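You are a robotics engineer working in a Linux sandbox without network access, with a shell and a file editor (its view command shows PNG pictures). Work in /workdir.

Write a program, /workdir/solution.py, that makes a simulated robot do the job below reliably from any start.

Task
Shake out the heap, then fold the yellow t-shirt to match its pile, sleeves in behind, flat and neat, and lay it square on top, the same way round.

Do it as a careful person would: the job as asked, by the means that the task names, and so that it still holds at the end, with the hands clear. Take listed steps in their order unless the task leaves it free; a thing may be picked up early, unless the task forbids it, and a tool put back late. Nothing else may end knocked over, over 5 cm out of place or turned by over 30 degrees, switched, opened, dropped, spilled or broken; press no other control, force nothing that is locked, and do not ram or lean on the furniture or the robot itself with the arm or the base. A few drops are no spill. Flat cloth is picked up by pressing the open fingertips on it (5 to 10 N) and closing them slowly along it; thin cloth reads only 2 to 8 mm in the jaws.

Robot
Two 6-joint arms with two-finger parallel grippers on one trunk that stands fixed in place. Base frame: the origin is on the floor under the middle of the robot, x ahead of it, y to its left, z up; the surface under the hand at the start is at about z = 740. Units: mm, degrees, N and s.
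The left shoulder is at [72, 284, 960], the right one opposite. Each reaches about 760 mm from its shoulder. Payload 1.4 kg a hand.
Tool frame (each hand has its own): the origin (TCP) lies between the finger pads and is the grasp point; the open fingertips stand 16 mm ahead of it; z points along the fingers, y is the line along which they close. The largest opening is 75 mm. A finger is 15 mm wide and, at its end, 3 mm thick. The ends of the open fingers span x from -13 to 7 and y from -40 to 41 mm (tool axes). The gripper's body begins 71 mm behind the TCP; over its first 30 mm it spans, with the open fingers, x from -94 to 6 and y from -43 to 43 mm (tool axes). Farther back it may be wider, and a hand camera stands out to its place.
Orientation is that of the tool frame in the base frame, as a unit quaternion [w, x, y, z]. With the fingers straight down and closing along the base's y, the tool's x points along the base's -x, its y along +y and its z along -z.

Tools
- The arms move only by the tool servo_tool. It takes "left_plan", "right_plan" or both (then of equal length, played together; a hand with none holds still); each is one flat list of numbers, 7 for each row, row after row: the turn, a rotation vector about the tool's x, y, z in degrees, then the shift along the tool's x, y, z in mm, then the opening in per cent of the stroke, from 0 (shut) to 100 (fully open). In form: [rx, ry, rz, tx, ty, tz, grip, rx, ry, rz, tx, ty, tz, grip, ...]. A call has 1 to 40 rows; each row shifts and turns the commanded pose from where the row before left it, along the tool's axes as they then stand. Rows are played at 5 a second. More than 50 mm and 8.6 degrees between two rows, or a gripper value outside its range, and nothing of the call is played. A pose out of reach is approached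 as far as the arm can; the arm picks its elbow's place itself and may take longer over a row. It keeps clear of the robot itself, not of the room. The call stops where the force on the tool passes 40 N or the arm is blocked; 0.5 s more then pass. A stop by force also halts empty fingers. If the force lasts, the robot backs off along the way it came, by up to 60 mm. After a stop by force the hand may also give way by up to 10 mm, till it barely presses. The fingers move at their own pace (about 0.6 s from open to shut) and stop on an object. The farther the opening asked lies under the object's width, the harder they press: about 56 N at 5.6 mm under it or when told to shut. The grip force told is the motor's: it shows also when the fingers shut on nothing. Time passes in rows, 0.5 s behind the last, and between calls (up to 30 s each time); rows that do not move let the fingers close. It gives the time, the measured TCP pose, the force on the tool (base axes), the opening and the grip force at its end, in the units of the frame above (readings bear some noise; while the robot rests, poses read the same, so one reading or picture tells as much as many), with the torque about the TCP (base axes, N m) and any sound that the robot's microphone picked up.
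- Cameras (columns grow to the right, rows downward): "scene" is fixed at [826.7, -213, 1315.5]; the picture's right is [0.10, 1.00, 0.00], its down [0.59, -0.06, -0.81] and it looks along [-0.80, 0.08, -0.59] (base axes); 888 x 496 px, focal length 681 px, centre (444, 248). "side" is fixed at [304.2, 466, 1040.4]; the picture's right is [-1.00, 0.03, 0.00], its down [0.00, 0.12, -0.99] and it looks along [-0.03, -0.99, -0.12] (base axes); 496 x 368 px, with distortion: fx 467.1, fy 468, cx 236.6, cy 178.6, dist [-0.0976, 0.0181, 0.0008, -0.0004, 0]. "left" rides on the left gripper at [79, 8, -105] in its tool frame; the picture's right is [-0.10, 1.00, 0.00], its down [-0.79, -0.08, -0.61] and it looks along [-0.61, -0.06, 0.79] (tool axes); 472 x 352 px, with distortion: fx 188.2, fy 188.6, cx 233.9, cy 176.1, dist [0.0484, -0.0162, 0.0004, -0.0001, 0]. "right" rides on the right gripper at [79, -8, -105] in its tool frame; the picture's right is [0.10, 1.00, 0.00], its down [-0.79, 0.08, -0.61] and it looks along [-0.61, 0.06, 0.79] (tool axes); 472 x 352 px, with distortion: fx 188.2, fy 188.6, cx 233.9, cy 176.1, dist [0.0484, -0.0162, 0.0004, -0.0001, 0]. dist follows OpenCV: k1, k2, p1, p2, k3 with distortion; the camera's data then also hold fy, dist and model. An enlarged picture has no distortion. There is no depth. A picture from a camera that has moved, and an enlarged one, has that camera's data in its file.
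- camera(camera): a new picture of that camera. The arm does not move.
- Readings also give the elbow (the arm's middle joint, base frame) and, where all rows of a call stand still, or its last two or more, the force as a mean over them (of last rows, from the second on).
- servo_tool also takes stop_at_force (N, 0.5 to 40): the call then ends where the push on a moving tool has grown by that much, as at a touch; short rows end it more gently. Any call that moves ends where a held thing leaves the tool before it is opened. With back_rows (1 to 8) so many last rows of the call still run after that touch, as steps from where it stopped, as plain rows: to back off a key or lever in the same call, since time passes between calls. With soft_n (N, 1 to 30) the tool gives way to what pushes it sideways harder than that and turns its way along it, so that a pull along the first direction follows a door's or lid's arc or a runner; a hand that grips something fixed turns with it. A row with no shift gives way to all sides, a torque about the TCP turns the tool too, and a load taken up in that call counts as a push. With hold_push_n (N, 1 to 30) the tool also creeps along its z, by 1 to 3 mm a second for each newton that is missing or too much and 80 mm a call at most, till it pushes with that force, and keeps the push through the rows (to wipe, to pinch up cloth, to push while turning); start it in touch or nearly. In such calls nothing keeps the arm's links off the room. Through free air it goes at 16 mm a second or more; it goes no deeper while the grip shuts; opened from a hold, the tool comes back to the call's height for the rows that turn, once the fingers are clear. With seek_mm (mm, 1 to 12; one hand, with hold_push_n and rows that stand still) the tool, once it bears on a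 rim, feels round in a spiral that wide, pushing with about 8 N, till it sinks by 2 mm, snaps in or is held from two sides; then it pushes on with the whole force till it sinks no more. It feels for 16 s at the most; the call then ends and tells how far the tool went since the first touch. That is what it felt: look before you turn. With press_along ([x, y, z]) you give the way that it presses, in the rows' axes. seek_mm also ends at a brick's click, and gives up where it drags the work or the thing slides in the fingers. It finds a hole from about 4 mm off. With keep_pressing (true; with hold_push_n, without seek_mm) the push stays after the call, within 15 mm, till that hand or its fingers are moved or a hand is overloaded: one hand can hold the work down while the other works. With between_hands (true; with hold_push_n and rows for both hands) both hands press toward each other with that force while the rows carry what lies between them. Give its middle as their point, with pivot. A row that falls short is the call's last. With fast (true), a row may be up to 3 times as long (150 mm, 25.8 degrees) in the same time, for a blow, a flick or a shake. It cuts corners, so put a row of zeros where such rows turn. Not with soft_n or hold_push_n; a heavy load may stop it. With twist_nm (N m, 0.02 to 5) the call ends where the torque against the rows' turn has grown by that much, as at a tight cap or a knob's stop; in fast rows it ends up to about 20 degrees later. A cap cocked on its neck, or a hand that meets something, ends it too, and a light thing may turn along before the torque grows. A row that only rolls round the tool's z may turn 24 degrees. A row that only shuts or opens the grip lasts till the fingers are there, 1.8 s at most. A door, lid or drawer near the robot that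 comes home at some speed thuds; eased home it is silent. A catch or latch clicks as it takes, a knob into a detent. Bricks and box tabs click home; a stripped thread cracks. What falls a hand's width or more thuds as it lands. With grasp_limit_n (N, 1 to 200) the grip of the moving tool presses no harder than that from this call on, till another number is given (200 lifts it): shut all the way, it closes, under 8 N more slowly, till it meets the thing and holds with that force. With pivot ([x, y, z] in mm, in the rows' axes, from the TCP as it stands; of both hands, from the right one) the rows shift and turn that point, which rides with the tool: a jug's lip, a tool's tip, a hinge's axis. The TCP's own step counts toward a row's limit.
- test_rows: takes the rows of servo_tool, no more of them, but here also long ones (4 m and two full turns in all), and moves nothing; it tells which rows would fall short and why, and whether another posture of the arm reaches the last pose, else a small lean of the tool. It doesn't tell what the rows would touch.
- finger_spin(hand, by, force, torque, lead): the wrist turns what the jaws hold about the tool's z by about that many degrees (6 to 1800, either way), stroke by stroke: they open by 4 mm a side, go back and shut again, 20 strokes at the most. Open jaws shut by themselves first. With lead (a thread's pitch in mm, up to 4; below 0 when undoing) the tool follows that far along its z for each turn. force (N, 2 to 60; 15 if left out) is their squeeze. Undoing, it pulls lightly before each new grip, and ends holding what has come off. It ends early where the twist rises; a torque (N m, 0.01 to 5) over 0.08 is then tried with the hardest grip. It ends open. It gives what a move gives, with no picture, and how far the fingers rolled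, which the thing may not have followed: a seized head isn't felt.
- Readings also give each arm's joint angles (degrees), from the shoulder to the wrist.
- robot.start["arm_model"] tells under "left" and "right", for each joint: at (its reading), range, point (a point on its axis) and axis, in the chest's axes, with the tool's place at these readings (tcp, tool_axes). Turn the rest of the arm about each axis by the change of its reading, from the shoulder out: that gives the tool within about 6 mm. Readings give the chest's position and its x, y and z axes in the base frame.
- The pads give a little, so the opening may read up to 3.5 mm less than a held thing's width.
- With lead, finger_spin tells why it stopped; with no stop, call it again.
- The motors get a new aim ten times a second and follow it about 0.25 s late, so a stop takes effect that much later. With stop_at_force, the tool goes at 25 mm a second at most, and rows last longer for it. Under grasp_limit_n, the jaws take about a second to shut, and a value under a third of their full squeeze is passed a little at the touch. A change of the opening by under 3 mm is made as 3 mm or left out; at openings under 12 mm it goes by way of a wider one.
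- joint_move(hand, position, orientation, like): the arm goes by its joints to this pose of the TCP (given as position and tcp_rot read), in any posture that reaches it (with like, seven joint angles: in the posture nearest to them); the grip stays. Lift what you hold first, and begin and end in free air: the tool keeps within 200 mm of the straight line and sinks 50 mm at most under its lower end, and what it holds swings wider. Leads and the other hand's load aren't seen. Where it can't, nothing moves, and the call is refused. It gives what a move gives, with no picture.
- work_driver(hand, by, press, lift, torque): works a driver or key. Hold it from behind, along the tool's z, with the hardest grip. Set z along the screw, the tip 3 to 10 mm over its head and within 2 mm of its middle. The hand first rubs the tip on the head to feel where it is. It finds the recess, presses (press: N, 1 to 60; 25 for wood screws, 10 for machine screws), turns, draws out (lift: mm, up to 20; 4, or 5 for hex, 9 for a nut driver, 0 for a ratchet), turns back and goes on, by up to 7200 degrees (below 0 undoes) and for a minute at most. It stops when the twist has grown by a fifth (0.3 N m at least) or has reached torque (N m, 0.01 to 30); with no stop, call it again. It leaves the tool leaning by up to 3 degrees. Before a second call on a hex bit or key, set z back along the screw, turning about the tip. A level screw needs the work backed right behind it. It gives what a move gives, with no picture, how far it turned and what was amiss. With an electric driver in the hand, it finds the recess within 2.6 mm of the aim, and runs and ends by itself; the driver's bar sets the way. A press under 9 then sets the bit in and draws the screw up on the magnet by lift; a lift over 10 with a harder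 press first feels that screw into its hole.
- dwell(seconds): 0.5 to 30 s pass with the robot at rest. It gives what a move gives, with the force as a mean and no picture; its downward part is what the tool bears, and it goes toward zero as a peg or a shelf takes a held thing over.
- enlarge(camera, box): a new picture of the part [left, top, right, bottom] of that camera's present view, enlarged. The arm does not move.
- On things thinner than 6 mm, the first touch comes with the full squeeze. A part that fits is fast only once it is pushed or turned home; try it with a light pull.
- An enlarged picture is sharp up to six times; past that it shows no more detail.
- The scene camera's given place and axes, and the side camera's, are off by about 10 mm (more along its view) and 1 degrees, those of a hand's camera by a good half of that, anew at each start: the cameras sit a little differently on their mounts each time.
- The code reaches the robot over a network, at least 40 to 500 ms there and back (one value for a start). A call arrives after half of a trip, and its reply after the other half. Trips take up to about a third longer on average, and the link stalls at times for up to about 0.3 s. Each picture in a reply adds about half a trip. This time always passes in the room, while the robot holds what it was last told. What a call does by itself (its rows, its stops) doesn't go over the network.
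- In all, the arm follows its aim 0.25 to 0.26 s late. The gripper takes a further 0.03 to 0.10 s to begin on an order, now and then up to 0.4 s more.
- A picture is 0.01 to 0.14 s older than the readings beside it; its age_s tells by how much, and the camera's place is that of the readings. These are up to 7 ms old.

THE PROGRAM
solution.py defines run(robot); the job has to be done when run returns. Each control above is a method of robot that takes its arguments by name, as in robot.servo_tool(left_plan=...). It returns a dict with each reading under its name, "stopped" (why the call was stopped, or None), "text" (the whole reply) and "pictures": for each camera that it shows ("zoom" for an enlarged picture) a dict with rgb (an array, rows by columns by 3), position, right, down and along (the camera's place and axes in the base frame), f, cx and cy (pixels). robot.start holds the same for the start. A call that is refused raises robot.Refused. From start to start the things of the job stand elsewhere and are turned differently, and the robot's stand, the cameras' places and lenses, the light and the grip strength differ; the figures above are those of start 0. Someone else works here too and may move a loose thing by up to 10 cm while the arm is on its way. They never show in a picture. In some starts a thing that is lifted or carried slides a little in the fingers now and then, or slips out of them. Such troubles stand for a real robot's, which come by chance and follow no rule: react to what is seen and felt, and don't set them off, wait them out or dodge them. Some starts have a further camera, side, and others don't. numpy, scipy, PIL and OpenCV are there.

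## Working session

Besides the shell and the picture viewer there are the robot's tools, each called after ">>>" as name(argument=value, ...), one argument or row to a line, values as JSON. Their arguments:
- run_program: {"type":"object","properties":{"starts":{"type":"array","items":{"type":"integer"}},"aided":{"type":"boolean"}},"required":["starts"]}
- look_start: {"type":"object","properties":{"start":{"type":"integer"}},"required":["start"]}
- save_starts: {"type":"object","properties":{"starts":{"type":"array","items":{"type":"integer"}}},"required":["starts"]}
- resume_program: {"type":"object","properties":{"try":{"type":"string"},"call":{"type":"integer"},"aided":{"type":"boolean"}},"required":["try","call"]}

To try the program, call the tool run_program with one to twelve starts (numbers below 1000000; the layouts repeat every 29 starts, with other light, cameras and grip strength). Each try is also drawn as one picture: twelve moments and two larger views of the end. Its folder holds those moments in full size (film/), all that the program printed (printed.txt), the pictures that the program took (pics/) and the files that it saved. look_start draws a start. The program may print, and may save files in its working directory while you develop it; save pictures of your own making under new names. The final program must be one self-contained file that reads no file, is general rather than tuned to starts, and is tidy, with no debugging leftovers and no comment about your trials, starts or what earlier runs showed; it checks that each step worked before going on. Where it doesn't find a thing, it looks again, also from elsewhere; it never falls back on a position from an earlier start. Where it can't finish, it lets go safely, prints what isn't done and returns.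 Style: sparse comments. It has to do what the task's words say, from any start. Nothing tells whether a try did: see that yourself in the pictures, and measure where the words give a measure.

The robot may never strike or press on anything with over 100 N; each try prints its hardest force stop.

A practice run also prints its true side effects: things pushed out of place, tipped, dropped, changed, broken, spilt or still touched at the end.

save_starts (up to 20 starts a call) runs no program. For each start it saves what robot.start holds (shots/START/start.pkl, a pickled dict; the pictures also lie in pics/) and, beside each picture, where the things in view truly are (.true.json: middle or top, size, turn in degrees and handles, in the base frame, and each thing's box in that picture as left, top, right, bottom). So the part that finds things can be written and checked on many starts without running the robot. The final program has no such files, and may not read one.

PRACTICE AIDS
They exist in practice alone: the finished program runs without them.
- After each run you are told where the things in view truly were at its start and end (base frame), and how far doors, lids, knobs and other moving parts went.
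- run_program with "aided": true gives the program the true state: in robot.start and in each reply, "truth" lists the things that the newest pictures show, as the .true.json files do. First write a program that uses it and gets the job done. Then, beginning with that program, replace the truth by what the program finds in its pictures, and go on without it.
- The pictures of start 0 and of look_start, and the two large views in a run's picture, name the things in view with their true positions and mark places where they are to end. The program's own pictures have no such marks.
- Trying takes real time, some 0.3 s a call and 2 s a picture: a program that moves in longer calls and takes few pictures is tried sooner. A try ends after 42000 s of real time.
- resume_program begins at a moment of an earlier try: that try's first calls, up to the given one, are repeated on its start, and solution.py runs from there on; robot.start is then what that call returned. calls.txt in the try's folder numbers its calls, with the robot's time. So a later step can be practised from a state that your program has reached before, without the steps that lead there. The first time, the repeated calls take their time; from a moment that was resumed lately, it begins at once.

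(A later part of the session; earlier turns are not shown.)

```bash
cd /workdir/dev; cat p_hands.py p_rig.py
```

```text
# ---------------------------------------------------------------- handling cloth

def tool_axes(closing, tilt=(0.0, 0.0)):
    """Fingers down and closing along a heading, then tilted by a horizontal vector of degrees."""
    return turned(np.r_[-left_of(tilt), 0]) @ rot(UP, closing - 90) @ rot(Y, 180)


SPAN, FLIP = 425.0, 25.0
Grip = namedtuple("Grip", "xy normal scoop tolerance turn", defaults=(0, 30.0, 0.0))
Bite = namedtuple("Bite", "p R opening shift scoop")


class Hands(Rig):
    shift, level = {}, 40.0

    def level_poses(self, hand, p, closings):
        """Poses at p with both fingertips level, for each closing heading and tilt, and how awkward each one is."""
        closing, tilt = (a.ravel() for a in np.meshgrid(closings, np.arange(-64, 65, 4.0), indexing="ij"))
        R = rot(UP, closing - 90) @ rot(Y, 180 - tilt)
        p = p + np.outer(7.5 * np.abs(np.sin(np.radians(tilt))), UP)
        roll = inverse(hand, p, R)[0][5]
        good = reachable(hand, p, R, self.front) & (slack(hand, p - 20 * UP, R) > 3) & (slack(hand, p + 50 * UP, R) > 3) & (abs(roll) < 104)
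        cost = (tilt / 35) ** 2 + (roll / 200) ** 2 + (np.maximum(BEAM + 70 - (p + R @ BULK[0])[:, 0], 0) / 30) ** 2
        return p, R, closing, roll, np.where(good, cost, np.inf)

    def pinch_poses(self, hand, grip):
        """Level poses that close along the grip's normal or near it and leave room to turn."""
        xy = grip.xy + self.front[:2] * max(0, self.front[2] + 18 - grip.xy @ self.front[:2])
        p, R, closing, roll, cost = self.level_poses(hand, at(xy), heading(grip.normal) + np.arange(0, 360, 7.5))
        return p, R, cost + (wrap(closing - heading(grip.normal), 180) / grip.tolerance) ** 2 + (np.maximum(abs(roll - grip.turn) - 105, 0) / 30) ** 2

    def poses_like(self, hand, wanted, first, last):
        """Poses at last whose stance also reaches first, and how far each one is from the wanted axes."""
        stances = np.mgrid[-32:73:8, -48:49:8, -104:105:13].reshape(3, -1)
        before, R = (axes_of(hand, p, stances) for p in (first, last))
        parts = last + BULK @ np.swapaxes(R, 1, 2)
        grazing = (sample(grown(self.clutter, 35), parts[..., :2]) > 0) & (parts[..., 2] < TABLE + 120)
        good = reachable(hand, first, before, self.front) & reachable(hand, last, R, self.front) & ~grazing.any(1)
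        return np.tile(last, (len(R), 1)), R, np.where(good, np.sum((before - wanted) ** 2 * [1, 3, 1], axis=(1, 2)), np.inf)

    def choose_poses(self, options):
        """Of each hand's poses, the least awkward ones that keep the arms apart and off the beam."""
        def rated(hand, cost, p, R):
            return cost + (max(0, 14 - beam_gap(skeleton(hand, p, R))) / 9) ** 2, skeleton(hand, p + 62 * UP, R), (p, R)

        ranked = [[rated(h, cost[k], p[k], R[k]) for k in np.argsort(cost)[:200] if np.isfinite(cost[k])] for h, (p, R, cost) in options.items()]
        for option in sorted(itertools.product(*ranked), key=lambda poses: sum(pose[0] for pose in poses)):
            _, arms, poses = zip(*option)
            if len(arms) == 1 or clearance(arms) > 20:
                return dict(zip(options, poses))
        raise OutOfReach("the cloth lies out of reach")

    def bite(self, p, R, normal, scoop, deeper):
        """How to close on the cloth. The inner fingertip stays and pins it; in a scoop the outer one starts on the table beyond its edge."""
        way = R[:2, 1] * np.sign(R[:2, 1] @ normal + 1e-6)
        if not scoop:
            return Bite(p - np.r_[normal * deeper, 0], R, 26.0, -way * 11 * min(1.0, 2 * way @ normal), False)
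        rims = [min(54, to_rim(grown(self.mask, 4), p[:2], side * way)) for side in (1, -1)]
        if sum(rims) <= 60:
            return Bite(p + np.r_[way * (rims[0] - rims[1]) / 2 - normal * deeper, 0], R, sum(rims) + 10, np.zeros(2), True)
        way, outer, inner = way * np.sign(rims[1] - rims[0] + 1), min(*rims, 32) + 4 - deeper, scoop + deeper
        tilted = rot(np.r_[left_of(way), 0], 8 - deeper / 2) @ R
        return Bite(p + np.r_[way * (outer - inner) / 2, 3], tilted, outer + inner, -way * (outer + inner - 5) / 2, True)

    def approach(self, poses, grips, above):
        paths = {}
        for h, (p, stance) in poses.items():
            now, hover = self.target(h)[0], 90 if h == "right" else max(above, 55)
            lifted, over = (np.r_[now[:2], max(now[2], p[2] + hover)], None, None), (p + hover * UP, stance, grips[h])
            paths[h] = [lifted, over if h == "right" else lifted, over, (p + above * UP, None, None)]
        self.go(speed=75, turn=16, **paths)

    def aim(self, hand, p, height):
        """The command that brings the hovering hand over p, by its own camera and its tracking error."""
        shift, agreement = misplacement(self.view(hand), self.mask, p[:2], height)
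        lag, self.shift[hand] = self.lag(hand), shift
        self.note("aim", hand, shift, agreement, lag)
        if agreement < 0.6:
            raise Failed("the cloth is not where it was seen")
        return p + np.r_[shift - lag[:2], 0]

    def depth(self, hand, p, extra):
        """How far below a surface the hand is commanded so as to press on it: the arm is softer the farther it reaches."""
        return np.interp(np.linalg.norm((p - BASE[hand])[:2]), [220, 350, 700], [4, 9 + extra, 24 + extra])

    def pressing(self, hand, p, depth):
        """The command that presses at p; a stretched arm would slide outward."""
        out = (p - BASE[hand])[:2]
        return p - np.r_[unit(out) * min(19, depth * np.interp(np.linalg.norm(out), [420, 560, 700], [0.1, 0.5, 0.62])), depth]

    def press(self, points, extra=0.0):
        """Sets the fingertips down until the soft arm gives way, and tells how deep each hand is then commanded."""
        depth = {h: self.depth(h, p, extra) for h, p in points.items()}
        paths = {h: [(p + 8 * UP, None, None), (self.pressing(h, p, depth[h]), None, None, 3)] for h, p in points.items()}
        for _ in range(4):
            self.go(speed=18, **paths)
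            short = [h for h in points if self.lag(h)[2] < min(11, self.depth(h, points[h], 0) + 3) and self.force(h)[2] < 12]
            if not short:
                break
            depth.update({h: 1.2 * depth[h] + 4 for h in short})
            paths = {h: [(self.pressing(h, p, depth[h]), None, None, 2)] for h, p in points.items()}
        return depth

    def pinch(self, **grips):
        """Takes the cloth at its edge; a hand that misses bites deeper, and at last with both fingertips on it."""
        chosen, empty = self.choose_poses({h: self.pinch_poses(h, grip) for h, grip in grips.items()}), list(grips)
        for deeper in (0, 7, 12):
            self.close_on({h: self.bite(*chosen[h], unit(grips[h].normal), grips[h].scoop * (deeper < 10), deeper) for h in empty})
            empty = [h for h in grips if self.opening(h) < 1.5]
            if not empty:
                return
        raise Failed("the fingers did not catch the cloth")

    def close_on(self, bites):
        width = {h: b.opening / 0.75 for h, b in bites.items()}
        meet = {h: np.r_[b.shift, 0] for h, b in bites.items()}
        camera = min((b.R @ BULK[0])[2] for b in bites.values())
        self.approach({h: (b.p, stance_of(h, b.p, b.R)) for h, b in bites.items()}, width, np.clip(85 - camera, 34, 70))
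        points = {h: self.aim(h, b.p, 8 if b.scoop else 3) for h, b in bites.items()}
        depth = self.press(points, 3)
        self.note("pressed", *points)
        lead = {h: b.scoop * abs(left_of((b.p - BASE[h])[:2]) @ unit(b.shift) / 600) ** 2 for h, b in bites.items()}
        steps = ((0.35, 0.6, 0), (0.7, 1, 2), (1, 0.8, 0), (1, 0.3, 3))
        self.go(**{h: [(self.pressing(h, p + meet[h] * (k + ahead * lead[h]), depth[h] + sink), None, width[h] * max(0, 1 - 1.2 * k))
                       for k, ahead, sink in steps] for h, p in points.items()})
        self.note("closed", *points)
        self.go(**{h: [(p + meet[h] + 12 * UP, None, 0)] for h, p in points.items()})
        self.note("pinched", *points)

    def holding(self, *hands):
        return all(self.opening(h) > 0.6 for h in hands)

    def tilted(self, hand, p, tilt, turn=0.0):
        """The stance at p that keeps the present closing heading, turned, and tilts the fingers."""
        return stance_of(hand, p, tool_axes(self.closing(hand) + turn, tilt))

    def let_go(self, width=36, **away):
        """Opens a little and draws the fingers off, each hand its given way, and up."""
        steps = ((2, 0, 0.6), (6, 0, 1), (22, 3, 1), (32, 20, 1), (34, 70, 1))
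        self.go(**{h: [(self.target(h)[0] + np.r_[way * a, b], None, width * c) for a, b, c in steps] for h, way in away.items()})

    def closing(self, hand):
        R = axes_of(hand, *self.target(hand))
        upright = turned(np.degrees(np.arccos(-R[2, 2])) * unit(np.cross(R[:, 2], -UP))) @ R
        return heading(upright[:2, 1])

    def upright(self, hand, p, closing, most=20):
        """A stance with the fingers down; the left hand leans away from the right arm when it comes near."""
        stance = stance_of(hand, p, tool_axes(closing))
        if hand == "right":
            return stance
        return 30, np.interp(p[:2] @ self.along, [-40, 100], [-25, 0]), np.clip(stance[2], -30, most)

    def pair(self, points, turn):
        """Poses for both hands close together, leaning apart as far as they must."""
        inward = unit((points["left"] - points["right"])[:2])
        for lean in range(0, 40, 4):
            stances = {"left": np.add(self.upright("left", points["left"], self.closing("left") + turn, 100), (lean, 0, 0)),
                       "right": self.tilted("right", points["right"], inward * lean, turn)}
            poses = {h: within_reach(h, points[h], stances[h], self.front) for h in BASE}
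            if gap({h: (p, axes_of(h, p, stance)) for h, (p, stance) in poses.items()}) > 16:
                break
        return {h: (*pose, None) for h, pose in poses.items()}

    def take_line(self):
        """Notes how far apart the hands hold the cloth and how they stand to the line between them."""
        line = (self.position("right") - self.position("left"))[:2]
        self.apart = np.linalg.norm(line)
        self.twist = {h: self.closing(h) - heading(line) for h in BASE}

    def line(self, middle, height, across):
        """Both hands holding the cloth along across, which points from the left hand to the right."""
        points = {h: at(middle + side * across * self.apart / 2, height) for h, side in zip(BASE, (-1, 1))}
        return {h: (p, self.upright(h, p, heading(across) + self.twist[h]), None) for h, p in points.items()}

    def both(self, rows):
        return {h: [row[h] for row in rows] for h in BASE}

    def stretch(self, middle, height, across, step):
        """Draws the hands apart until the cloth holds them back."""
        while self.apart < SPAN:
            self.apart = min(self.apart + step, SPAN)
            self.go(**self.both([self.line(middle, height, across)]))
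            span = np.linalg.norm(self.position("left") - self.position("right"))
            self.note("stretch", self.apart, span)
            if np.linalg.norm(self.target("left")[0] - self.target("right")[0]) > span + 16 or not self.holding(*BASE):
                self.apart = span + 2
                break

    def clear_left(self):
        p = self.target("left")[0]
        self.go(speed=90, turn=18, left=[(0.5 * (p + PARKED["left"]) + 30 * UP, (25, 0, 0), None), (PARKED["left"], (10, 0, 0), 100)])

    def turn_over(self, outward, goal, arch, floor=13):
        """Carries the edge in the right hand over to goal in an arch, turning the hand as the cloth turns."""
        start = self.position("right")[:2]
        turn = np.clip(-2 * wrap(self.closing("right") - heading(outward), 180), -60, 60)
        height = arch * np.linalg.norm(goal - start) / 2
        points = [at(start + (goal - start) * (1 - np.cos(a)) / 2, floor + max(0, height - floor + 3) * np.sin(a)) for a in np.radians([40, 70, 100, 130, 160, 180])]
        self.go(speed=35, turn=14, right=[(p, self.tilted("right", p, outward * 40 * k, turn * k), None) for p, k in zip(points, (0.1, 0.3, 0.55, 0.8, 1, 1))])
        self.note("folded", "right")
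        self.let_go(right=-outward)

    def turn_over_with_both(self, down, pull, goals):
        """Lifts the edge in both hands, draws the cloth back by pull, and carries the edge over to the goals."""
        flip = rot(np.r_[left_of(down), 0], FLIP)
        ends = self.choose_poses({h: self.poses_like(h, flip @ axes_of(h, *self.target(h)), at(goals[h], 20), at(goals[h] + 62 * down, 40)) for h in BASE})
        paths = {}
        for h, (end, R) in ends.items():
            start, stance = self.position(h)[:2] + pull, self.target(h)[1]
            way, change = goals[h] - start, stance_of(h, end, R) - stance
            paths[h] = [(at(start + 16 * down - back, 62), None, None) for back in (pull, 0)]
            for a in np.radians([65, 95, 125, 150, 168, 180]):
                share = (1 - np.cos(a)) / 2
                paths[h].append((at(start + way * share, 20 + (0.37 * way @ down - 20) * np.sin(a)), stance + change * share, None))
        self.go(speed=32, **paths)
        self.note("halved", *BASE)
        self.let_go(26, left=1.8 * down, right=1.8 * down)
        self.clear_left()

    def slide(self, start, goal, closing, turn, height=4.0, extra=3.0):
        """Presses the open fingertips on cloth and slides it over the table, turning it."""
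        closings = np.arange(0, 360, 5.0)
        steps = [self.level_poses("right", at(start + (goal - start) * k, height), closings + turn * k) for k in np.linspace(0, 1, 7)]
        costs = np.array([cost.reshape(len(closings), -1) for *_, cost in steps])
        rolls = np.take_along_axis(np.array([step[3] for step in steps]).reshape(costs.shape), costs.argmin(2)[..., None], 2)[..., 0]
        totals = costs.min(2).sum(0) + (wrap(closings - closing, 180) / 15) ** 2 + np.where(np.abs(np.diff(rolls, axis=0)).max(0) > 90, np.inf, 0)
        if np.isinf(totals.min()):
            raise OutOfReach("the cloth cannot be slid that far")
        picks = totals.argmin() * costs.shape[2] + costs[:, totals.argmin()].argmin(1)
        poses = [(p[k], stance_of("right", p[k], R[k])) for (p, R, *_), k in zip(steps, picks)]
        self.approach({"right": poses[0]}, {"right": 100}, 30)
        lag = self.lag("right") * [1, 1, 0]
        depth = self.press({"right": poses[0][0] - lag}, extra)["right"]
        self.note("pressed", "right")
        depths = depth * np.array([self.depth("right", p, extra) for p, _ in poses]) / self.depth("right", poses[0][0], extra)
        self.go(speed=22, turn=8, right=[(self.pressing("right", p, d), stance, None) for (p, stance), d in zip(poses[1:], depths[1:])])
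        self.go(right=[(self.target("right")[0] + np.r_[goal - self.position("right")[:2], 0], None, None)])
        self.note("slid", "right")
        self.go(right=[(at(goal, height + 15), None, None), (at(goal, height + 90), None, None)])

    def rise(self, *hands):
        low = [h for h in hands if self.target(h)[0][2] < TABLE + 110]
        if low:
            self.go(**{h: [(at(self.target(h)[0], 150), None, None)] for h in low})

    def draw(self, start, goal):
        """Draws the pile by the flat of a finger, pressing hard enough for all its shirts to come along, and feels its height."""
        out = start - BASE["right"][:2]
        p, way = at(start - unit(out) * np.clip(np.linalg.norm(out) - 705, 5, 50), self.level), np.r_[goal - start, 0]
        self.rise("right")
        self.go(right=[(p + 80 * UP, (58, 0, 90), 0), (p + 20 * UP, None, None)])
        self.press({"right": p}, 34)
        self.note("on pile", "right")
        end = self.position("right") + way + 6 * UP
        self.go(speed=16, right=[(self.target("right")[0] + way, None, None)])
        self.go(speed=16, right=[(self.target("right")[0] + (end - self.position("right")) * [1, 1, 0], None, None)])
        self.note("drawn", "right")
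        self.go(right=[(end + 12 * UP, None, None), (end + 110 * UP, (30, 0, 45), 100)])
        self.level = end[2] - TABLE

    def shunt(self, points):
        """Pushes along the table with the shut fingertips, through points with the way they face, and backs off."""
        roll = np.copysign(90, np.mean([wrap(heading(facing) - radial("right", xy)) for xy, facing in points]))

        def pose(xy, facing, short, height):
            reach = np.linalg.norm(xy - BASE["right"][:2])
            side = np.interp(reach, [520, 680], [26, 3]) * np.sin(np.radians(heading(facing) - radial("right", xy)))
            return at(xy - short * facing, height), (np.interp(reach, [450, 700], [32, 58]), side, roll), 0

        self.rise("right")
        self.go(right=[pose(*points[0], 50, 130), pose(*points[0], 42, 36)])
        self.go(speed=16, right=[pose(*points[0], 38, 12), pose(*points[0], 26, 7)])
        self.note("behind", "right")
        lag = self.lag("right")
        points = [(xy - lag[:2], facing) for xy, facing in points]
        with suppress(Stopped):
            self.go(speed=14, turn=5, guard=14, right=[pose(*point, 0, 5.5 - 0.8 * lag[2]) for point in points])
        self.note("pushed", "right")
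        end = min(points, key=lambda point: np.linalg.norm(point[0] - self.position("right")[:2]))[1]
        self.go(right=[pose(self.target("right")[0][:2], end, *back) for back in ((30, 12), (60, 60), (80, 150))])

    def survey(self, xy, near=-190, far=170):
        """Views from above of the table around xy."""
        head, radius = radial("right", xy), np.linalg.norm(xy - BASE["right"][:2])
        radii = np.clip(np.linspace(radius + near + 30, radius + far - 110, 3 if far - near > 300 else 2), 220, 500)
        self.rise("right")
        return [self.look("right", polar("right", head, r, 1000), (0, 0, 0)) for r in radii]

    def inspect(self, xy):
        """Two views of a small thing, from its left and from its right."""
        distance = np.linalg.norm(xy - BASE["right"][:2])
        radius, spread = np.interp(distance, [270, 460, 790], [190, 370, 540]), np.degrees(85 / distance)
        self.rise("right")
        return [self.look("right", polar("right", radial("right", xy) + side * spread, radius, 1000), (0, 0, 0)) for side in (-1, 1)]

    def note(self, *what):
        pass


# ---------------------------------------------------------------- moving

BULK = np.array([[82.0, 0, -121], [9, -30, -87], [9, 30, -87], [-80, -30, -90], [-80, 30, -90]])
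LEANS = np.array([1.5 * k * sign for k in range(70) for sign in (1, -1)])
BEAM = 175.0
SPHERES = np.array([[-41.0, 0, -140], [-41, 0, -105], [0, 0, -55], [0, 0, -12], [75, 0, -121], [30, 0, -121]])
RADII = np.r_[63, 63, 92, [63.0] * 21, 58, 58, 32, 24, 30, 28]


def reachable(hand, p, R, front=None):
    """Whether the arm takes these poses with its camera and body clear of the table and of the beam that bears the arms."""
    parts = np.asarray(p)[..., None, :] + BULK @ np.swapaxes(R, -1, -2)
    clear = parts[..., 2] > min(TABLE, np.min(p[..., 2])) + 18
    if front is not None:
        clear |= parts[..., :2] @ front[:2] < front[2] - 35
    clear &= (parts[..., 0] > BEAM) | (parts[..., 2] > 930)
    return (slack(hand, p, R) >= 3) & clear.all(-1)


def lean_for(hand, p, stance, front):
    """The stance, leaning as nearly as it does, in which the arm reaches p; None if there is none."""
    leans = np.clip(stance[0] + LEANS, -50, 100)
    for most in (108, 90):
        side, roll = np.clip(stance[1:], [-75, -most], [75, most])
        good = reachable(hand, p, axes_of(hand, p, (leans, side, roll)), front)
        if good.any():
            return np.array([leans[good.argmax()], side, roll])


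def within_reach(hand, p, stance, front):
    """The nearest pose that the arm reaches: first by leaning the tool, then by falling short."""
    p = np.array(p, float)
    for _ in range(80):
        found = lean_for(hand, p, stance, front)
        if found is not None:
            return p, found
        out = p - BASE[hand]
        p = p + 4 * (X if p[0] < BEAM + 40 else unit(out) * np.sign(400 - np.linalg.norm(out)))
    raise Failed("a pose lies out of reach")


def skeleton(hand, p, R):
    """The middles of spheres that cover the arm and the hand."""
    q = inverse(hand, p, R)[0]
    M = rot(UP, q[0])
    joints = [BASE[hand] - 70 * UP, BASE[hand] + 20 * M[:, 0]]
    for angle, link in zip(q[1:4], LINKS):
        M = M @ rot(Y, angle)
        joints.append(joints[-1] + M @ link)
    return np.vstack([*np.linspace(joints[:-1], joints[1:], 6), p + SPHERES @ R.T])


def clearance(arms):
    return (cdist(*arms) - RADII - RADII[:, None]).min()


def beam_gap(arm):
    gaps = np.hypot(*np.maximum(arm[:, ::2] - [BEAM - 5, 840], 0).T) - RADII
    return gaps[arm[:, 0] > 100].min()


def gap(poses):
    return clearance([skeleton(h, *poses[h]) for h in BASE])


def polar(hand, head, radius, z):
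    return np.r_[BASE[hand][:2] + radius * toward(head), z]


class Rig:
    def __init__(self, robot):
        self.robot, self.last = robot, robot.start
        self.cal = {h: Calibration(h) for h in BASE}
        self.front = None
        self.command = {h: self.reading(h) for h in BASE}
        self.grip = {h: min(100.0, robot.start[h + "_opening"] / 0.75) for h in BASE}

    def reading(self, hand):
        w, x, y, z = self.last[hand + "_tcp_rot"]
        R = Rotation.from_quat([x, y, z, w]).as_matrix()
        return self.last[hand + "_position"] + R @ TCP_TO_TIP, R

    def position(self, hand):
        return self.cal[hand].true_pose(*self.reading(hand))[0]

    def target(self, hand):
        p, R = self.cal[hand].true_pose(*self.command[hand])
        return p, stance_of(hand, p, R)

    def lag(self, hand):
        return self.position(hand) - self.target(hand)[0]

    def force(self, hand):
        return np.array(self.last[hand + "_ft_force"], float)

    def opening(self, hand):
        return self.last[hand + "_opening"]

    def plan(self, paths, speed, turn):
        """Pose and grip of each hand, step by step. A path's points are (position, stance, grip); None keeps the one before."""
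        now, steps = {h: np.r_[(*self.target(h), self.grip[h])] for h in paths}, []
        for points in zip(*paths.values()):
            ends = {}
            for h, (p, stance, grip, *_) in zip(paths, points):
                p, stance = within_reach(h, now[h][:3] if p is None else p, now[h][3:6] if stance is None else stance, self.front)
                ends[h] = np.r_[p, stance, now[h][6] if grip is None else grip]
            count = max([1, *points[0][3:]] + [np.linalg.norm((ends[h] - now[h])[:3]) / speed for h in paths]
                        + [(np.linalg.norm((ends[h] - now[h])[3:6])) / turn for h in paths])
            for k in np.linspace(0, 1, int(np.ceil(count - 0.05)) + 1)[1:]:
                steps.append({})
                for h in paths:
                    state = now[h] + k * (ends[h] - now[h])
                    p, stance = within_reach(h, state[:3], state[3:6], self.front)
                    steps[-1][h] = self.cal[h].read_pose(p, axes_of(h, p, stance)), state[6]
                if gap({**self.command, **{h: pose for h, (pose, _) in steps[-1].items()}}) < min(-25, gap(self.command) - 5):
                    raise Stopped("the arms would come too close")
            now = ends
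        return steps

    def rows(self, steps):
        """The steps split as finely as the robot asks, and the servo rows for as many as one call takes."""
        now, fine, rows = dict(self.command), [], {h: [] for h in steps[0]}
        for step in steps:
            moves = {h: (p - now[h][0], rotvec(now[h][1].T @ R)) for h, ((p, R), _) in step.items()}
            parts = 1 + int(np.max(np.linalg.norm(list(moves.values()), axis=2) / [140, 25]))
            for _ in range(parts):
                for h, move in moves.items():
                    (p, R), (shift, spin) = now[h], np.divide(move, parts)
                    rows[h].append([*spin, *(R.T @ shift + TCP_TO_TIP - turned(spin) @ TCP_TO_TIP), step[h][1]])
                    now[h] = p + shift, R @ turned(spin)
                fine.append({h: (now[h], step[h][1]) for h in step})
        return fine, {h + "_plan": np.ravel(r[:40]).tolist() for h, r in rows.items()}

    def room(self, **paths):
        """The least gap between the arms on the way."""
        try:
            return min(gap({h: pose for h, (pose, _) in step.items()}) for step in self.plan(paths, 55.0, 12.0))
        except Failed:
            return -np.inf

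    def possible(self, **paths):
        try:
            return "fall short" not in self.robot.test_rows(**self.rows(self.plan(paths, 110.0, 24.0))[1])["text"]
        except (Failed, self.robot.Refused):
            return False

    def go(self, speed=60.0, turn=12.0, guard=None, **paths):
        """Moves one or both hands; raises Stopped if the motion is cut short."""
        steps = self.plan(paths, speed, turn)
        while steps:
            steps, plans = self.rows(steps)
            rows = np.reshape(list(plans.values()), (-1, 7))
            fast = np.linalg.norm(rows[:, :3], axis=1).max() > 8.5 or np.linalg.norm(rows[:, 3:6], axis=1).max() > 49
            self.last = self.robot.servo_tool(fast=bool(fast), **plans, **({"stop_at_force": guard} if guard else {}))
            short = re.search(r"as far as the arm can: row (\d+).*short by ([\d.]+) mm", self.last["text"])
            done = min(int(short.group(1)) if short else 40, len(steps))
            for h, (pose, grip) in steps[done - 1].items():
                self.command[h], self.grip[h] = pose, grip
            if why := self.last["stopped"]:
                for h in paths:
                    self.grip[h] = 0.0 if self.opening(h) < 12 else min(100.0, self.opening(h) / 0.75)
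                    self.settle(h)
                raise Stopped(why)
            for h in re.findall(r"(left|right) hand out of reach", self.last["text"]):
                self.settle(h)
            if short and float(short.group(2)) > 20:
                raise Stopped("a pose was out of reach")
            steps = steps[done:]

    def settle(self, hand):
        """Commands the pose in which the hand stands, since after a motion was cut short the command is not known."""
        self.command[hand] = self.reading(hand)
        with suppress(self.robot.Refused):
            self.last = self.robot.joint_move(hand=hand, position=self.last[hand + "_position"], orientation=self.last[hand + "_tcp_rot"],
                                              like=self.last[hand + "_joint angles"])

    def view(self, hand):
        return self.cal[hand].correct(View(self.robot.camera(camera=hand)["pictures"][hand], hand))

    def look(self, hand, p, stance):
        self.go(**{hand: [(p, stance, 100), (None, None, None)]})
        return self.view(hand)

    def park(self, hand):
        self.go(**{hand: [(PARKED[hand], (10, 0, 0), 100)]})

    def calibrate(self):
        self.park("left")
        views = [self.look("right", polar("right", *pose[:3]), pose[3:]) for pose in SURVEY["right"]]
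        self.park("right")
        views += [self.look("left", polar("left", *pose[:3]), pose[3:]) for pose in SURVEY["left"]]
        self.park("left")
        self.fit = calibrate(self.cal, views)
        return views


PARKED = {"left": np.array([310.0, 290.0, 985.0]), "right": np.array([280.0, -400.0, 995.0])}
# heading, radius, height; lean, side lean, roll
SURVEY = {
    "right": [(-30, 230, 985, 0, 0, 0), (-25, 330, 995, 5, 15, -50), (-22, 465, 955, 10, 20, -95), (-8, 545, 935, 25, 0, -60),
              (5, 570, 965, 35, -15, 0), (22, 485, 985, 22, -15, 50), (25, 365, 995, 10, -25, 95), (10, 265, 1025, 10, 0, 45),
              (0, 310, 1125, 32, 0, 0), (15, 175, 965, 15, 20, -20), (-15, 205, 925, 10, -20, 25), (0, 325, 925, -15, 0, 0)],
    "left": [(-45, 385, 985, 15, 0, 0), (-42, 525, 965, 25, -20, 60), (-48, 590, 965, 35, -10, 100), (-55, 610, 950, 40, 10, 10),
             (-62, 550, 975, 28, 20, -50), (-62, 445, 1035, 25, 10, -95), (-55, 410, 1115, 38, -15, -20), (-52, 485, 895, 15, 0, 25)],
}
```

```bash
cd /workdir/dev; cat fake.py dv.py mk.py ed.py
```

```text
# kinematic dry run of solution.py: catches coding errors and unreachable rows
import sys,pickle,os,numpy as np,importlib.util,glob,json
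D='/tmp/fake'+sys.argv[1]; os.makedirs(D,exist_ok=True); os.chdir(D)
spec=importlib.util.spec_from_file_location('sol','/workdir/solution.py'); S=importlib.util.module_from_spec(spec); spec.loader.exec_module(S)
from scipy.spatial.transform import Rotation as Rot
class Refused(Exception): pass
class Fake:
    Refused=Refused
    def __init__(s,n):
        s.start=pickle.load(open('/workdir/shots/%d/start.pkl'%n,'rb'))
        th={}
        for f in glob.glob('/workdir/shots/%d/pics/*.true.json'%n):
            for t in json.load(open(f))['things']: th[t['name']+str(t['centre'])]=t
        s.start['truth']=list(th.values())
        s.t=s.start['time']; s.pose={}; s.grip={}
        for h in('left','right'):
            w,x,y,z=s.start[h+'_tcp_rot']; s.pose[h]=(np.array(s.start[h+'_position'],float),Rot.from_quat([x,y,z,w]).as_matrix()); s.grip[h]=100
        W.setup(n,s.start['truth'])
    def reply(s):
        r=dict(time=s.t,stopped=None,text='',truth=s.start['truth'])
        for h,(p,R) in s.pose.items():
            r[h+'_position']=list(p+[0,0,max(0,W.floor(p+R@S.TCP_TO_TIP)-(p+R@S.TCP_TO_TIP)[2])]); r[h+'_tcp_rot']=list(np.roll(Rot.from_matrix(R).as_quat(),1)); r[h+'_ft_force']=[0,0,max(0,756-p[2])]; r[h+'_opening']=max(3,s.grip[h]*.75)
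        if W.limit:
            a,b=[np.array(r[h+'_position'])+s.pose[h][1]@S.TCP_TO_TIP for h in S.BASE]; over=max(0,np.linalg.norm(b-a)-W.limit)/2*S.unit(b-a)
            r['left_position']=list(r['left_position']+over); r['right_position']=list(r['right_position']-over)
        return r
    def servo_tool(s,fast=False,**kw):
        for h in s.pose:
            if h+'_plan' in kw:
                rows=np.array(kw[h+'_plan']).reshape(-1,7); assert len(rows)<=40
                p,R=s.pose[h]
                for r in rows:
                    assert np.linalg.norm(r[:3])<(25.8 if fast else 8.6) and np.linalg.norm(r[3:6])<(150 if fast else 50) and 0<=r[6]<=100,r
                    p=p+R@r[3:6]; R=R@Rot.from_rotvec(np.radians(r[:3])).as_matrix()
                    if S.slack(h,p+R@S.TCP_TO_TIP,R)<-2: print('unreachable',h,p,S.inverse(h,p,R))
                s.pose[h]=p,R; s.grip[h]=r[6]
        s.t+=len(rows)*.2+.6
        return s.reply()
    def joint_move(s,**kw): return s.reply()
    def test_rows(s,**kw): return dict(text='every row is in reach')
    def dwell(s,seconds): s.t+=seconds; return s.reply()
    def camera(s,camera):
        pic=dict(s.start['pictures'][camera])
        if camera in s.pose:
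            p,R=s.pose[camera]; place,axes=S.nominal_mount(camera); A=R@axes
            pic.update(position=p+R@(place+S.TCP_TO_TIP),right=A[:,0],down=A[:,1],along=A[:,2]); pic['rgb']=W.render(pic,camera)
        return dict(pictures={camera:pic},truth=s.start['truth'])
    def enlarge(s,camera,box):
        r=s.camera(camera); return dict(pictures={'zoom':r['pictures'][camera]})

class World:
    limit=0
    def setup(w,n,truth):
        w.du,w.dv=S.STAND[n]; w.A=n in (0,6,7,9,10,11,14,15,16,18,19,21,22,23,25,26,27)
        t=max([t for t in truth if 'folded' in t['name']] or [pickle.load(open('/workdir/dev/piles.pkl','rb')).get(n) or dict(centre=[*S.T(470,600),770],yaw=-135)],key=lambda t:t['centre'][2])
        w.pile=S.Shape(t['centre'][:2],S.toward(t['yaw']+90))
        w.state='heap'; w.shape=S.Shape(S.T(112+w.du,455+w.dv),(1,0)); w.cut=[230,230]; w.cor=[0,0]; w.up=False
    def floor(w,p):
        return 772 if (abs(w.pile.local(p[:2]))<(62,78)).all() else 742
    def render(w,pic,hand):
        v=S.View(pic,hand); h,wd=352,472
        px=np.mgrid[0:h:2,0:wd:2][::-1].reshape(2,-1).T+.5
        P=v.on_plane(px,0); u,vv=(P[:,0]+P[:,1])/2**.5-w.du,(P[:,0]-P[:,1])/2**.5-w.dv
        im=np.tile([170,130,100],(len(P),1)); im[vv>870]=200
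        im[(vv>350)&(vv<870)&(u<610)&(u>-450)]=(105,138,123)
        im[(np.hypot(u+190,vv-470)<35)|((u<-170)&(vv>530)&(vv<830))]=(170,130,100)
        Y=(200,190,130)
        def flower(x,y):
            im[np.hypot(x,y)<19]=(210,70,50); im[np.hypot(abs(x)-36,y-10)<13]=(110,105,170)
        x,y=w.shape.local(v.on_plane(px,4)).T
        if w.state=='heap':
            im[np.hypot(x,y)<85]=Y
            if not w.A: im[np.hypot(x+40,y+40)<12]=(210,70,50)
        elif w.state=='long': im[np.hypot(x*3,y)<190]=Y
        elif w.state=='pack':
            im[(abs(x)<90)&(y>0)&(y<195)]=Y; flower(x,y-80)
        elif w.state in('flat','flop'):
            m=S.sample(w.shape.area(),v.on_plane(px,4))>.5
            m&=(x<w.cut[0])&(-x<w.cut[1])&(x<140+w.cor[0]*(170-y)+(y<170)*99)&(-x<140+w.cor[1]*(170-y)+(y<170)*99)
            if w.state=='flop': m&=y>110
            im[m]=Y
            if w.up: flower(x,y-135)
        for z in (0,20,41):
            x,y=w.pile.local(v.on_plane(px,z)).T; im[(abs(x)<80)&(abs(y)<95)]=Y
        flower(x,15-y)
        return S.cv2.resize(im.reshape(h//2,wd//2,3).astype(np.uint8),(wd,h))
W=World()
def after(name,f,before=None):
    old=getattr(S.Job,name)
    def new(g,*a,**k):
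        if before: before(g,*a)
        r=old(g,*a,**k); f(g,r,*a); return r
    setattr(S.Job,name,new)
def lane(g,r,*a): W.lane=(r[1]+S.left_of(S.toward(S.heading(g.into)-a[2])),r[1])
def laid(g,r,*a):
    start,end=W.lane; way=S.unit(end-start); W.limit=0
    if W.state=='heap': W.state,W.up,W.shape='flop',W.A,S.Shape(end+way*110,-way)
    else: W.state,W.up,W.shape='flat',False,S.Shape(end-way*378,way)
def hold(g,*a): W.limit=420 if W.state=='heap' else 262
def cut(g,r,shape,sign,xy,*a):
    k=int(sign*shape.across@W.shape.across<0)
    if shape.local(xy)[1]>250: W.cor[k]=.27
    else: W.cut[k]=90
def twisted(g,r,*a): W.A=False
def slid(g,r,start,goal,closing,turn,*a):
    R=S.rot(S.UP,turn)[:2,:2]
    W.shape=S.Shape(goal+R@(W.shape.neck-start),R@W.shape.down)
def halved(g,r,*a): W.state,W.shape='pack',S.Shape(W.shape.place((0,390)),-W.shape.down)
def drawn(g,r,start,goal,*a): W.pile=S.Shape(W.pile.neck+goal-start,W.pile.down)
def onto(g,r,*a): W.state='gone'
def shunted(g,r,points):
    z,c,_,_=S.pushed(S.as_complex(W.pile.neck),S.as_complex(W.pile.down),(160,190),*W.push); W.pile=S.Shape(S.as_point(z),S.as_point(c))
oldbest=S.best_push
def best(pile,*a):
    W.push=oldbest(pile,*a); return W.push
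S.best_push=best
for n,f in dict(lane=lane,fold_edge=cut,slide=slid,fold_in_half=halved,draw=drawn,draw_onto=onto,shunt=shunted).items(): after(n,f)
after('shake_and_lay',laid,hold)
def swap(g,*a): W.A=False; W.state='long'; W.shape=S.Shape(g.spot(150,70),g.along)
def swapped(g,*a): W.state='heap'
after('change_hands',swapped,swap)
def _cal(c,v):
    for k in c.values(): k.clear=np.ones((352,472),bool); k.colour=np.log(np.array([109/142,142/127.]))
    for w in v: c[w.hand].correct(w)
    return 0.0
S.calibrate=_cal
f=Fake(int(sys.argv[1])); S.run(f)
L=open('log.txt').read().split('\n')
print('start',sys.argv[1],[l.strip() for l in L if 'FAILED' in l or 'GAVE' in l or 'END' in l], 'pushes',sum(' push ' in l for l in L),'slides',sum('slid ' in l for l in L))


# ================================================================ dev only
import pickle, time, base64, zlib, os
np.set_printoptions(precision=0, suppress=True, linewidth=200)
LATER = 0
LOG = open("log.txt", "w", buffering=1)
T0 = time.time()


def say(*a):
    print(*a, file=LOG)


def tab(u, v, z):
    return np.array([(u + v) / 2 ** .5, (u - v) / 2 ** .5, z])


def uv(p):
    p = np.array(p, float)
    return np.r_[(p[0] + p[1]) / 2 ** .5, (p[0] - p[1]) / 2 ** .5, p[2:]]


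STAND = {s: (0, 0) for s in range(29)}
for ss, d in [((6, 16, 26, 27), (0, 50)), ((1, 8, 28), (50, 0)), ((2, 10), (-50, 50)), ((5,), (-50, 100)), ((19, 21), (-100, 50))]:
    for s in ss:
        STAND[s] = d


class Proxy:
    def __init__(self, robot, count=0):
        self.r, self.n, self.start, self.Refused = robot, count, robot.start, robot.Refused
        self.t = robot.start["time"]
        self.truth = {}
        self.piles = None
        self.both = []
        self.take(robot.start)

    def take(self, r):
        piles = [t for t in r.get("truth", []) if "folded" in t["name"]]
        if piles:
            self.piles = max(piles, key=lambda t: t["centre"][2])
            self.both = piles
        for t in r.get("truth", []):
            self.truth[t["name"]] = t

    @property
    def shirt(self):
        return self.truth.get("yellow t-shirt")

    def __getattr__(self, name):
        f = getattr(self.r, name)

        def call(**kw):
            t0 = time.time()
            r = f(**kw)
            self.n += 1
            self.take(r)
            if "time" in r:
                self.t = r["time"]
            for l in r.get("text", "").split("\n"):
                if "out of reach" in l or "leant" in l:
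                    say("   !! call", self.n, l[:170])
            if r.get("stopped"):
                say("   !! call", self.n, name, "stopped:", r["stopped"])
            return r
        return call


def show(g, tag, *hands):
    for h in hands or ["right"]:
        say("%-8s #%d t=%.1f %s" % (tag, g.robot.n, g.robot.t, h[0]), "uv", uv(g.position(h)), "err", uv(g.reading(h)[0] - g.command[h][0]),
            "F", uv(g.force(h)), "open", g.opening(h), "st", g.target(h)[1])


def show_truth(g, tag):
    t = g.robot.shirt
    if t:
        say("==", tag, "#%d" % g.robot.n, "t=%.0f" % g.robot.t, "top", t.get("top_z"), "open", t.get("lies_open"))


def dump(g, tag, views, **more):
    pickle.dump(dict(views=[v.__dict__ for v in views], truth=g.robot.truth, pile=g.robot.piles, cal={h: c.__dict__ for h, c in g.cal.items()}, **more),
                open("v%03d_%s.pkl" % (g.robot.n, tag), "wb"))


def packed(v):
    return ("@" + type(v).__name__, v.__dict__) if isinstance(v, (Box, Shape)) else v


def unpacked(v):
    if isinstance(v, tuple) and v and isinstance(v[0], str) and v[0].startswith("@"):
        o = object.__new__(globals()[v[0][1:]])
        o.__dict__.update(v[1])
        return o
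    return v


def checkpoint(g, **more):
    state = {k: packed(v) for k, v in g.__dict__.items() if k not in ("robot", "last", "cal", "views")}
    data = dict(n=g.robot.n, start=g.robot.number, rig=state, cal={h: c.__dict__ for h, c in g.cal.items()}, truth=g.robot.truth, piles=g.robot.piles,
                last={k: v for k, v in g.last.items() if k not in ("pictures", "arm_model")}, more={k: packed(v) for k, v in more.items()})
    data = pickle.dumps(data)
    if not FAKE:
        open("c%03d.pkl" % g.robot.n, "wb").write(zlib.compress(data))


def begin(robot):
    if RESUME is None:
        p = Proxy(robot)
        p.number = which(robot)
        return Job(p), {}
    c = pickle.loads(zlib.decompress(base64.b64decode(RESUME)))
    p = Proxy(robot, c["n"])
    p.number = c["start"]
    p.truth = {**c["truth"], **p.truth}
    p.piles = p.piles or c["piles"]
    p.start = c["last"]
    g = Job(p)
    g.__dict__.update({k: unpacked(v) for k, v in c["rig"].items()})
    for h in g.cal:
        g.cal[h].__dict__.update(c["cal"][h])
    return g, {k: unpacked(v) for k, v in c["more"].items()}


def which(robot):
    table = {0: [270.4, -22.9, 985.1, 264.1, -293.0, 982.9], 1: [272.0, -12.9, 985.1, 293.8, -356.4, 983.1], 2: [269.3, -33.0, 985.1, 318.3, -431.6, 983.5], 3: [302.5, 302.1, 981.9, 263.9, -291.6, 982.4], 4: [271.3, -16.7, 985.3, 262.5, -293.9, 982.7], 5: [305.7, 297.9, 982.8, 280.9, -393.2, 983.1], 6: [269.6, -38.9, 985.6, 261.9, -296.2, 983.0], 7: [272.3, -7.2, 985.1, 242.2, -308.6, 1024.0], 8: [271.4, 11.7, 984.9, 280.1, -277.0, 1032.7], 9: [271.4, 1.0, 985.1, 264.3, -290.9, 982.4], 10: [270.7, -20.7, 985.3, 301.9, -360.0, 983.1], 11: [302.8, 299.7, 982.5, 289.8, -335.6, 983.4], 12: [270.1, -32.7, 985.9, 332.1, -344.9, 984.2], 13: [305.6, 301.1, 982.8, 261.7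, -361.6, 982.5], 14: [271.6, -1.0, 984.9, 238.6, -362.8, 982.5], 15: [269.9, -14.0, 984.9, 268.6, -288.4, 1009.7], 16: [271.8, -19.9, 985.8, 253.1, -300.3, 1007.7], 17: [271.5, -20.0, 985.6, 266.0, -383.9, 982.8], 18: [272.0, -2.7, 985.1, 249.2, -304.0, 982.5], 19: [274.4, -46.9, 985.1, 323.9, -392.4, 983.3], 20: [271.8, -31.2, 985.5, 328.2, -380.2, 983.2], 21: [305.8, 297.9, 983.9, 331.4, -370.6, 983.3], 22: [271.6, -0.5, 984.9, 245.4, -373.8, 982.6], 23: [269.1, -39.0, 985.7, 280.1, -357.4, 982.8], 24: [272.4, -19.5, 985.5, 270.3, -323.3, 982.4], 25: [305.5, 300.0, 982.4, 279.1, -435.8, 982.9], 26: [270.7, -21.7, 986.0, 247.5, -304.4, 982.6], 27: [270.0, -33.1, 985.9, 244.1, -372.9, 1005.3], 28: [273.0, -19.0, 985.2, 301.4, -407.8, 983.2]}
    key = np.array(robot.start["left_position"] + robot.start["right_position"])
    return min(table, key=lambda s: np.linalg.norm(key - table[s]))


FAKE = os.getcwd().startswith("/tmp/fake")


def T(u, v):
    return tab(u, v, 0)[:2]


def H(du, dv):
    return heading(T(du, dv))


def note(g, tag, *what):
    if tag == "views":
        if not FAKE:
            dump(g, what[0], what[1])
        t = g.robot.shirt or {}
        say("==", what[0], "#%d t=%.0f real %.0f" % (g.robot.n, g.robot.t, time.time() - T0), "top", t.get("top_z"), "open", t.get("lies_open"),
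            *[(*uv(t["centre"][:2]).round().astype(int).tolist(), round((-45 - t["yaw"]) % 360)) for t in g.robot.both if what[0] == "find"])
    elif tag == "snap":
        if not FAKE:
            g.robot.camera(camera="scene")
    elif tag == "checkpoint":
        checkpoint(g)
    elif tag == "box":
        b = what[0]
        say("    box", uv(b.middle), "theta %.0f" % ((45 - heading(b.collar)) % 360), b.size, "fill %.2f" % b.fill)
    elif what and all(isinstance(w, str) and w in BASE for w in what):
        show(g, tag, *what)
    else:
        say("   ", tag, *[np.round(w, 2) if isinstance(w, (float, np.floating)) else np.array(w) if isinstance(w, list) else w for w in what])


Hands.note = note


import traceback
_plan=Rig.plan
def plan(g,paths,speed,turn):
    try: return _plan(g,paths,speed,turn)
    except Stopped:
        say('CLOSE',[f.name for f in traceback.extract_stack()[-5:-1]],'gap now',gap(g.command))
        for h in BASE: say('   now',h,uv(g.target(h)[0]),g.target(h)[1])
        for h in paths:
            for pt in paths[h]: say('    ',h,None if pt[0] is None else uv(pt[0]),pt[1])
        raise
Rig.plan=plan
import sys,base64
# mk.py experiment.py [checkpoint.pkl]
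parts=[open('/workdir/dev/'+f).read() for f in ('p_geo.py','p_rig.py','p_see.py','p_hands.py','p_job.py','dv.py')]
res='RESUME = None\n' if len(sys.argv)<3 or sys.argv[2]=='-' else 'RESUME = "%s"\n'%base64.b64encode(open(sys.argv[2],'rb').read()).decode()
extra=''.join(a+'\n' for a in sys.argv[3:])
open('/workdir/solution.py','w').write(''.join(parts)+'\n'+res+extra+open('/workdir/dev/'+sys.argv[1]).read())
compile(open('/workdir/solution.py').read(),'s','exec')
def sub(f,a,b):
    s=open(f).read()
    assert s.count(a)==1,(f,a,s.count(a))
    open(f,'w').write(s.replace(a,b))
def cut(f,a,b,new):
    s=open(f).read(); i=s.index(a); j=s.index(b,i) if b else len(s)
    open(f,'w').write(s[:i]+new+s[j:])
G,R,S,H,J='p_geo.py','p_rig.py','p_see.py','p_hands.py','p_job.py'
```

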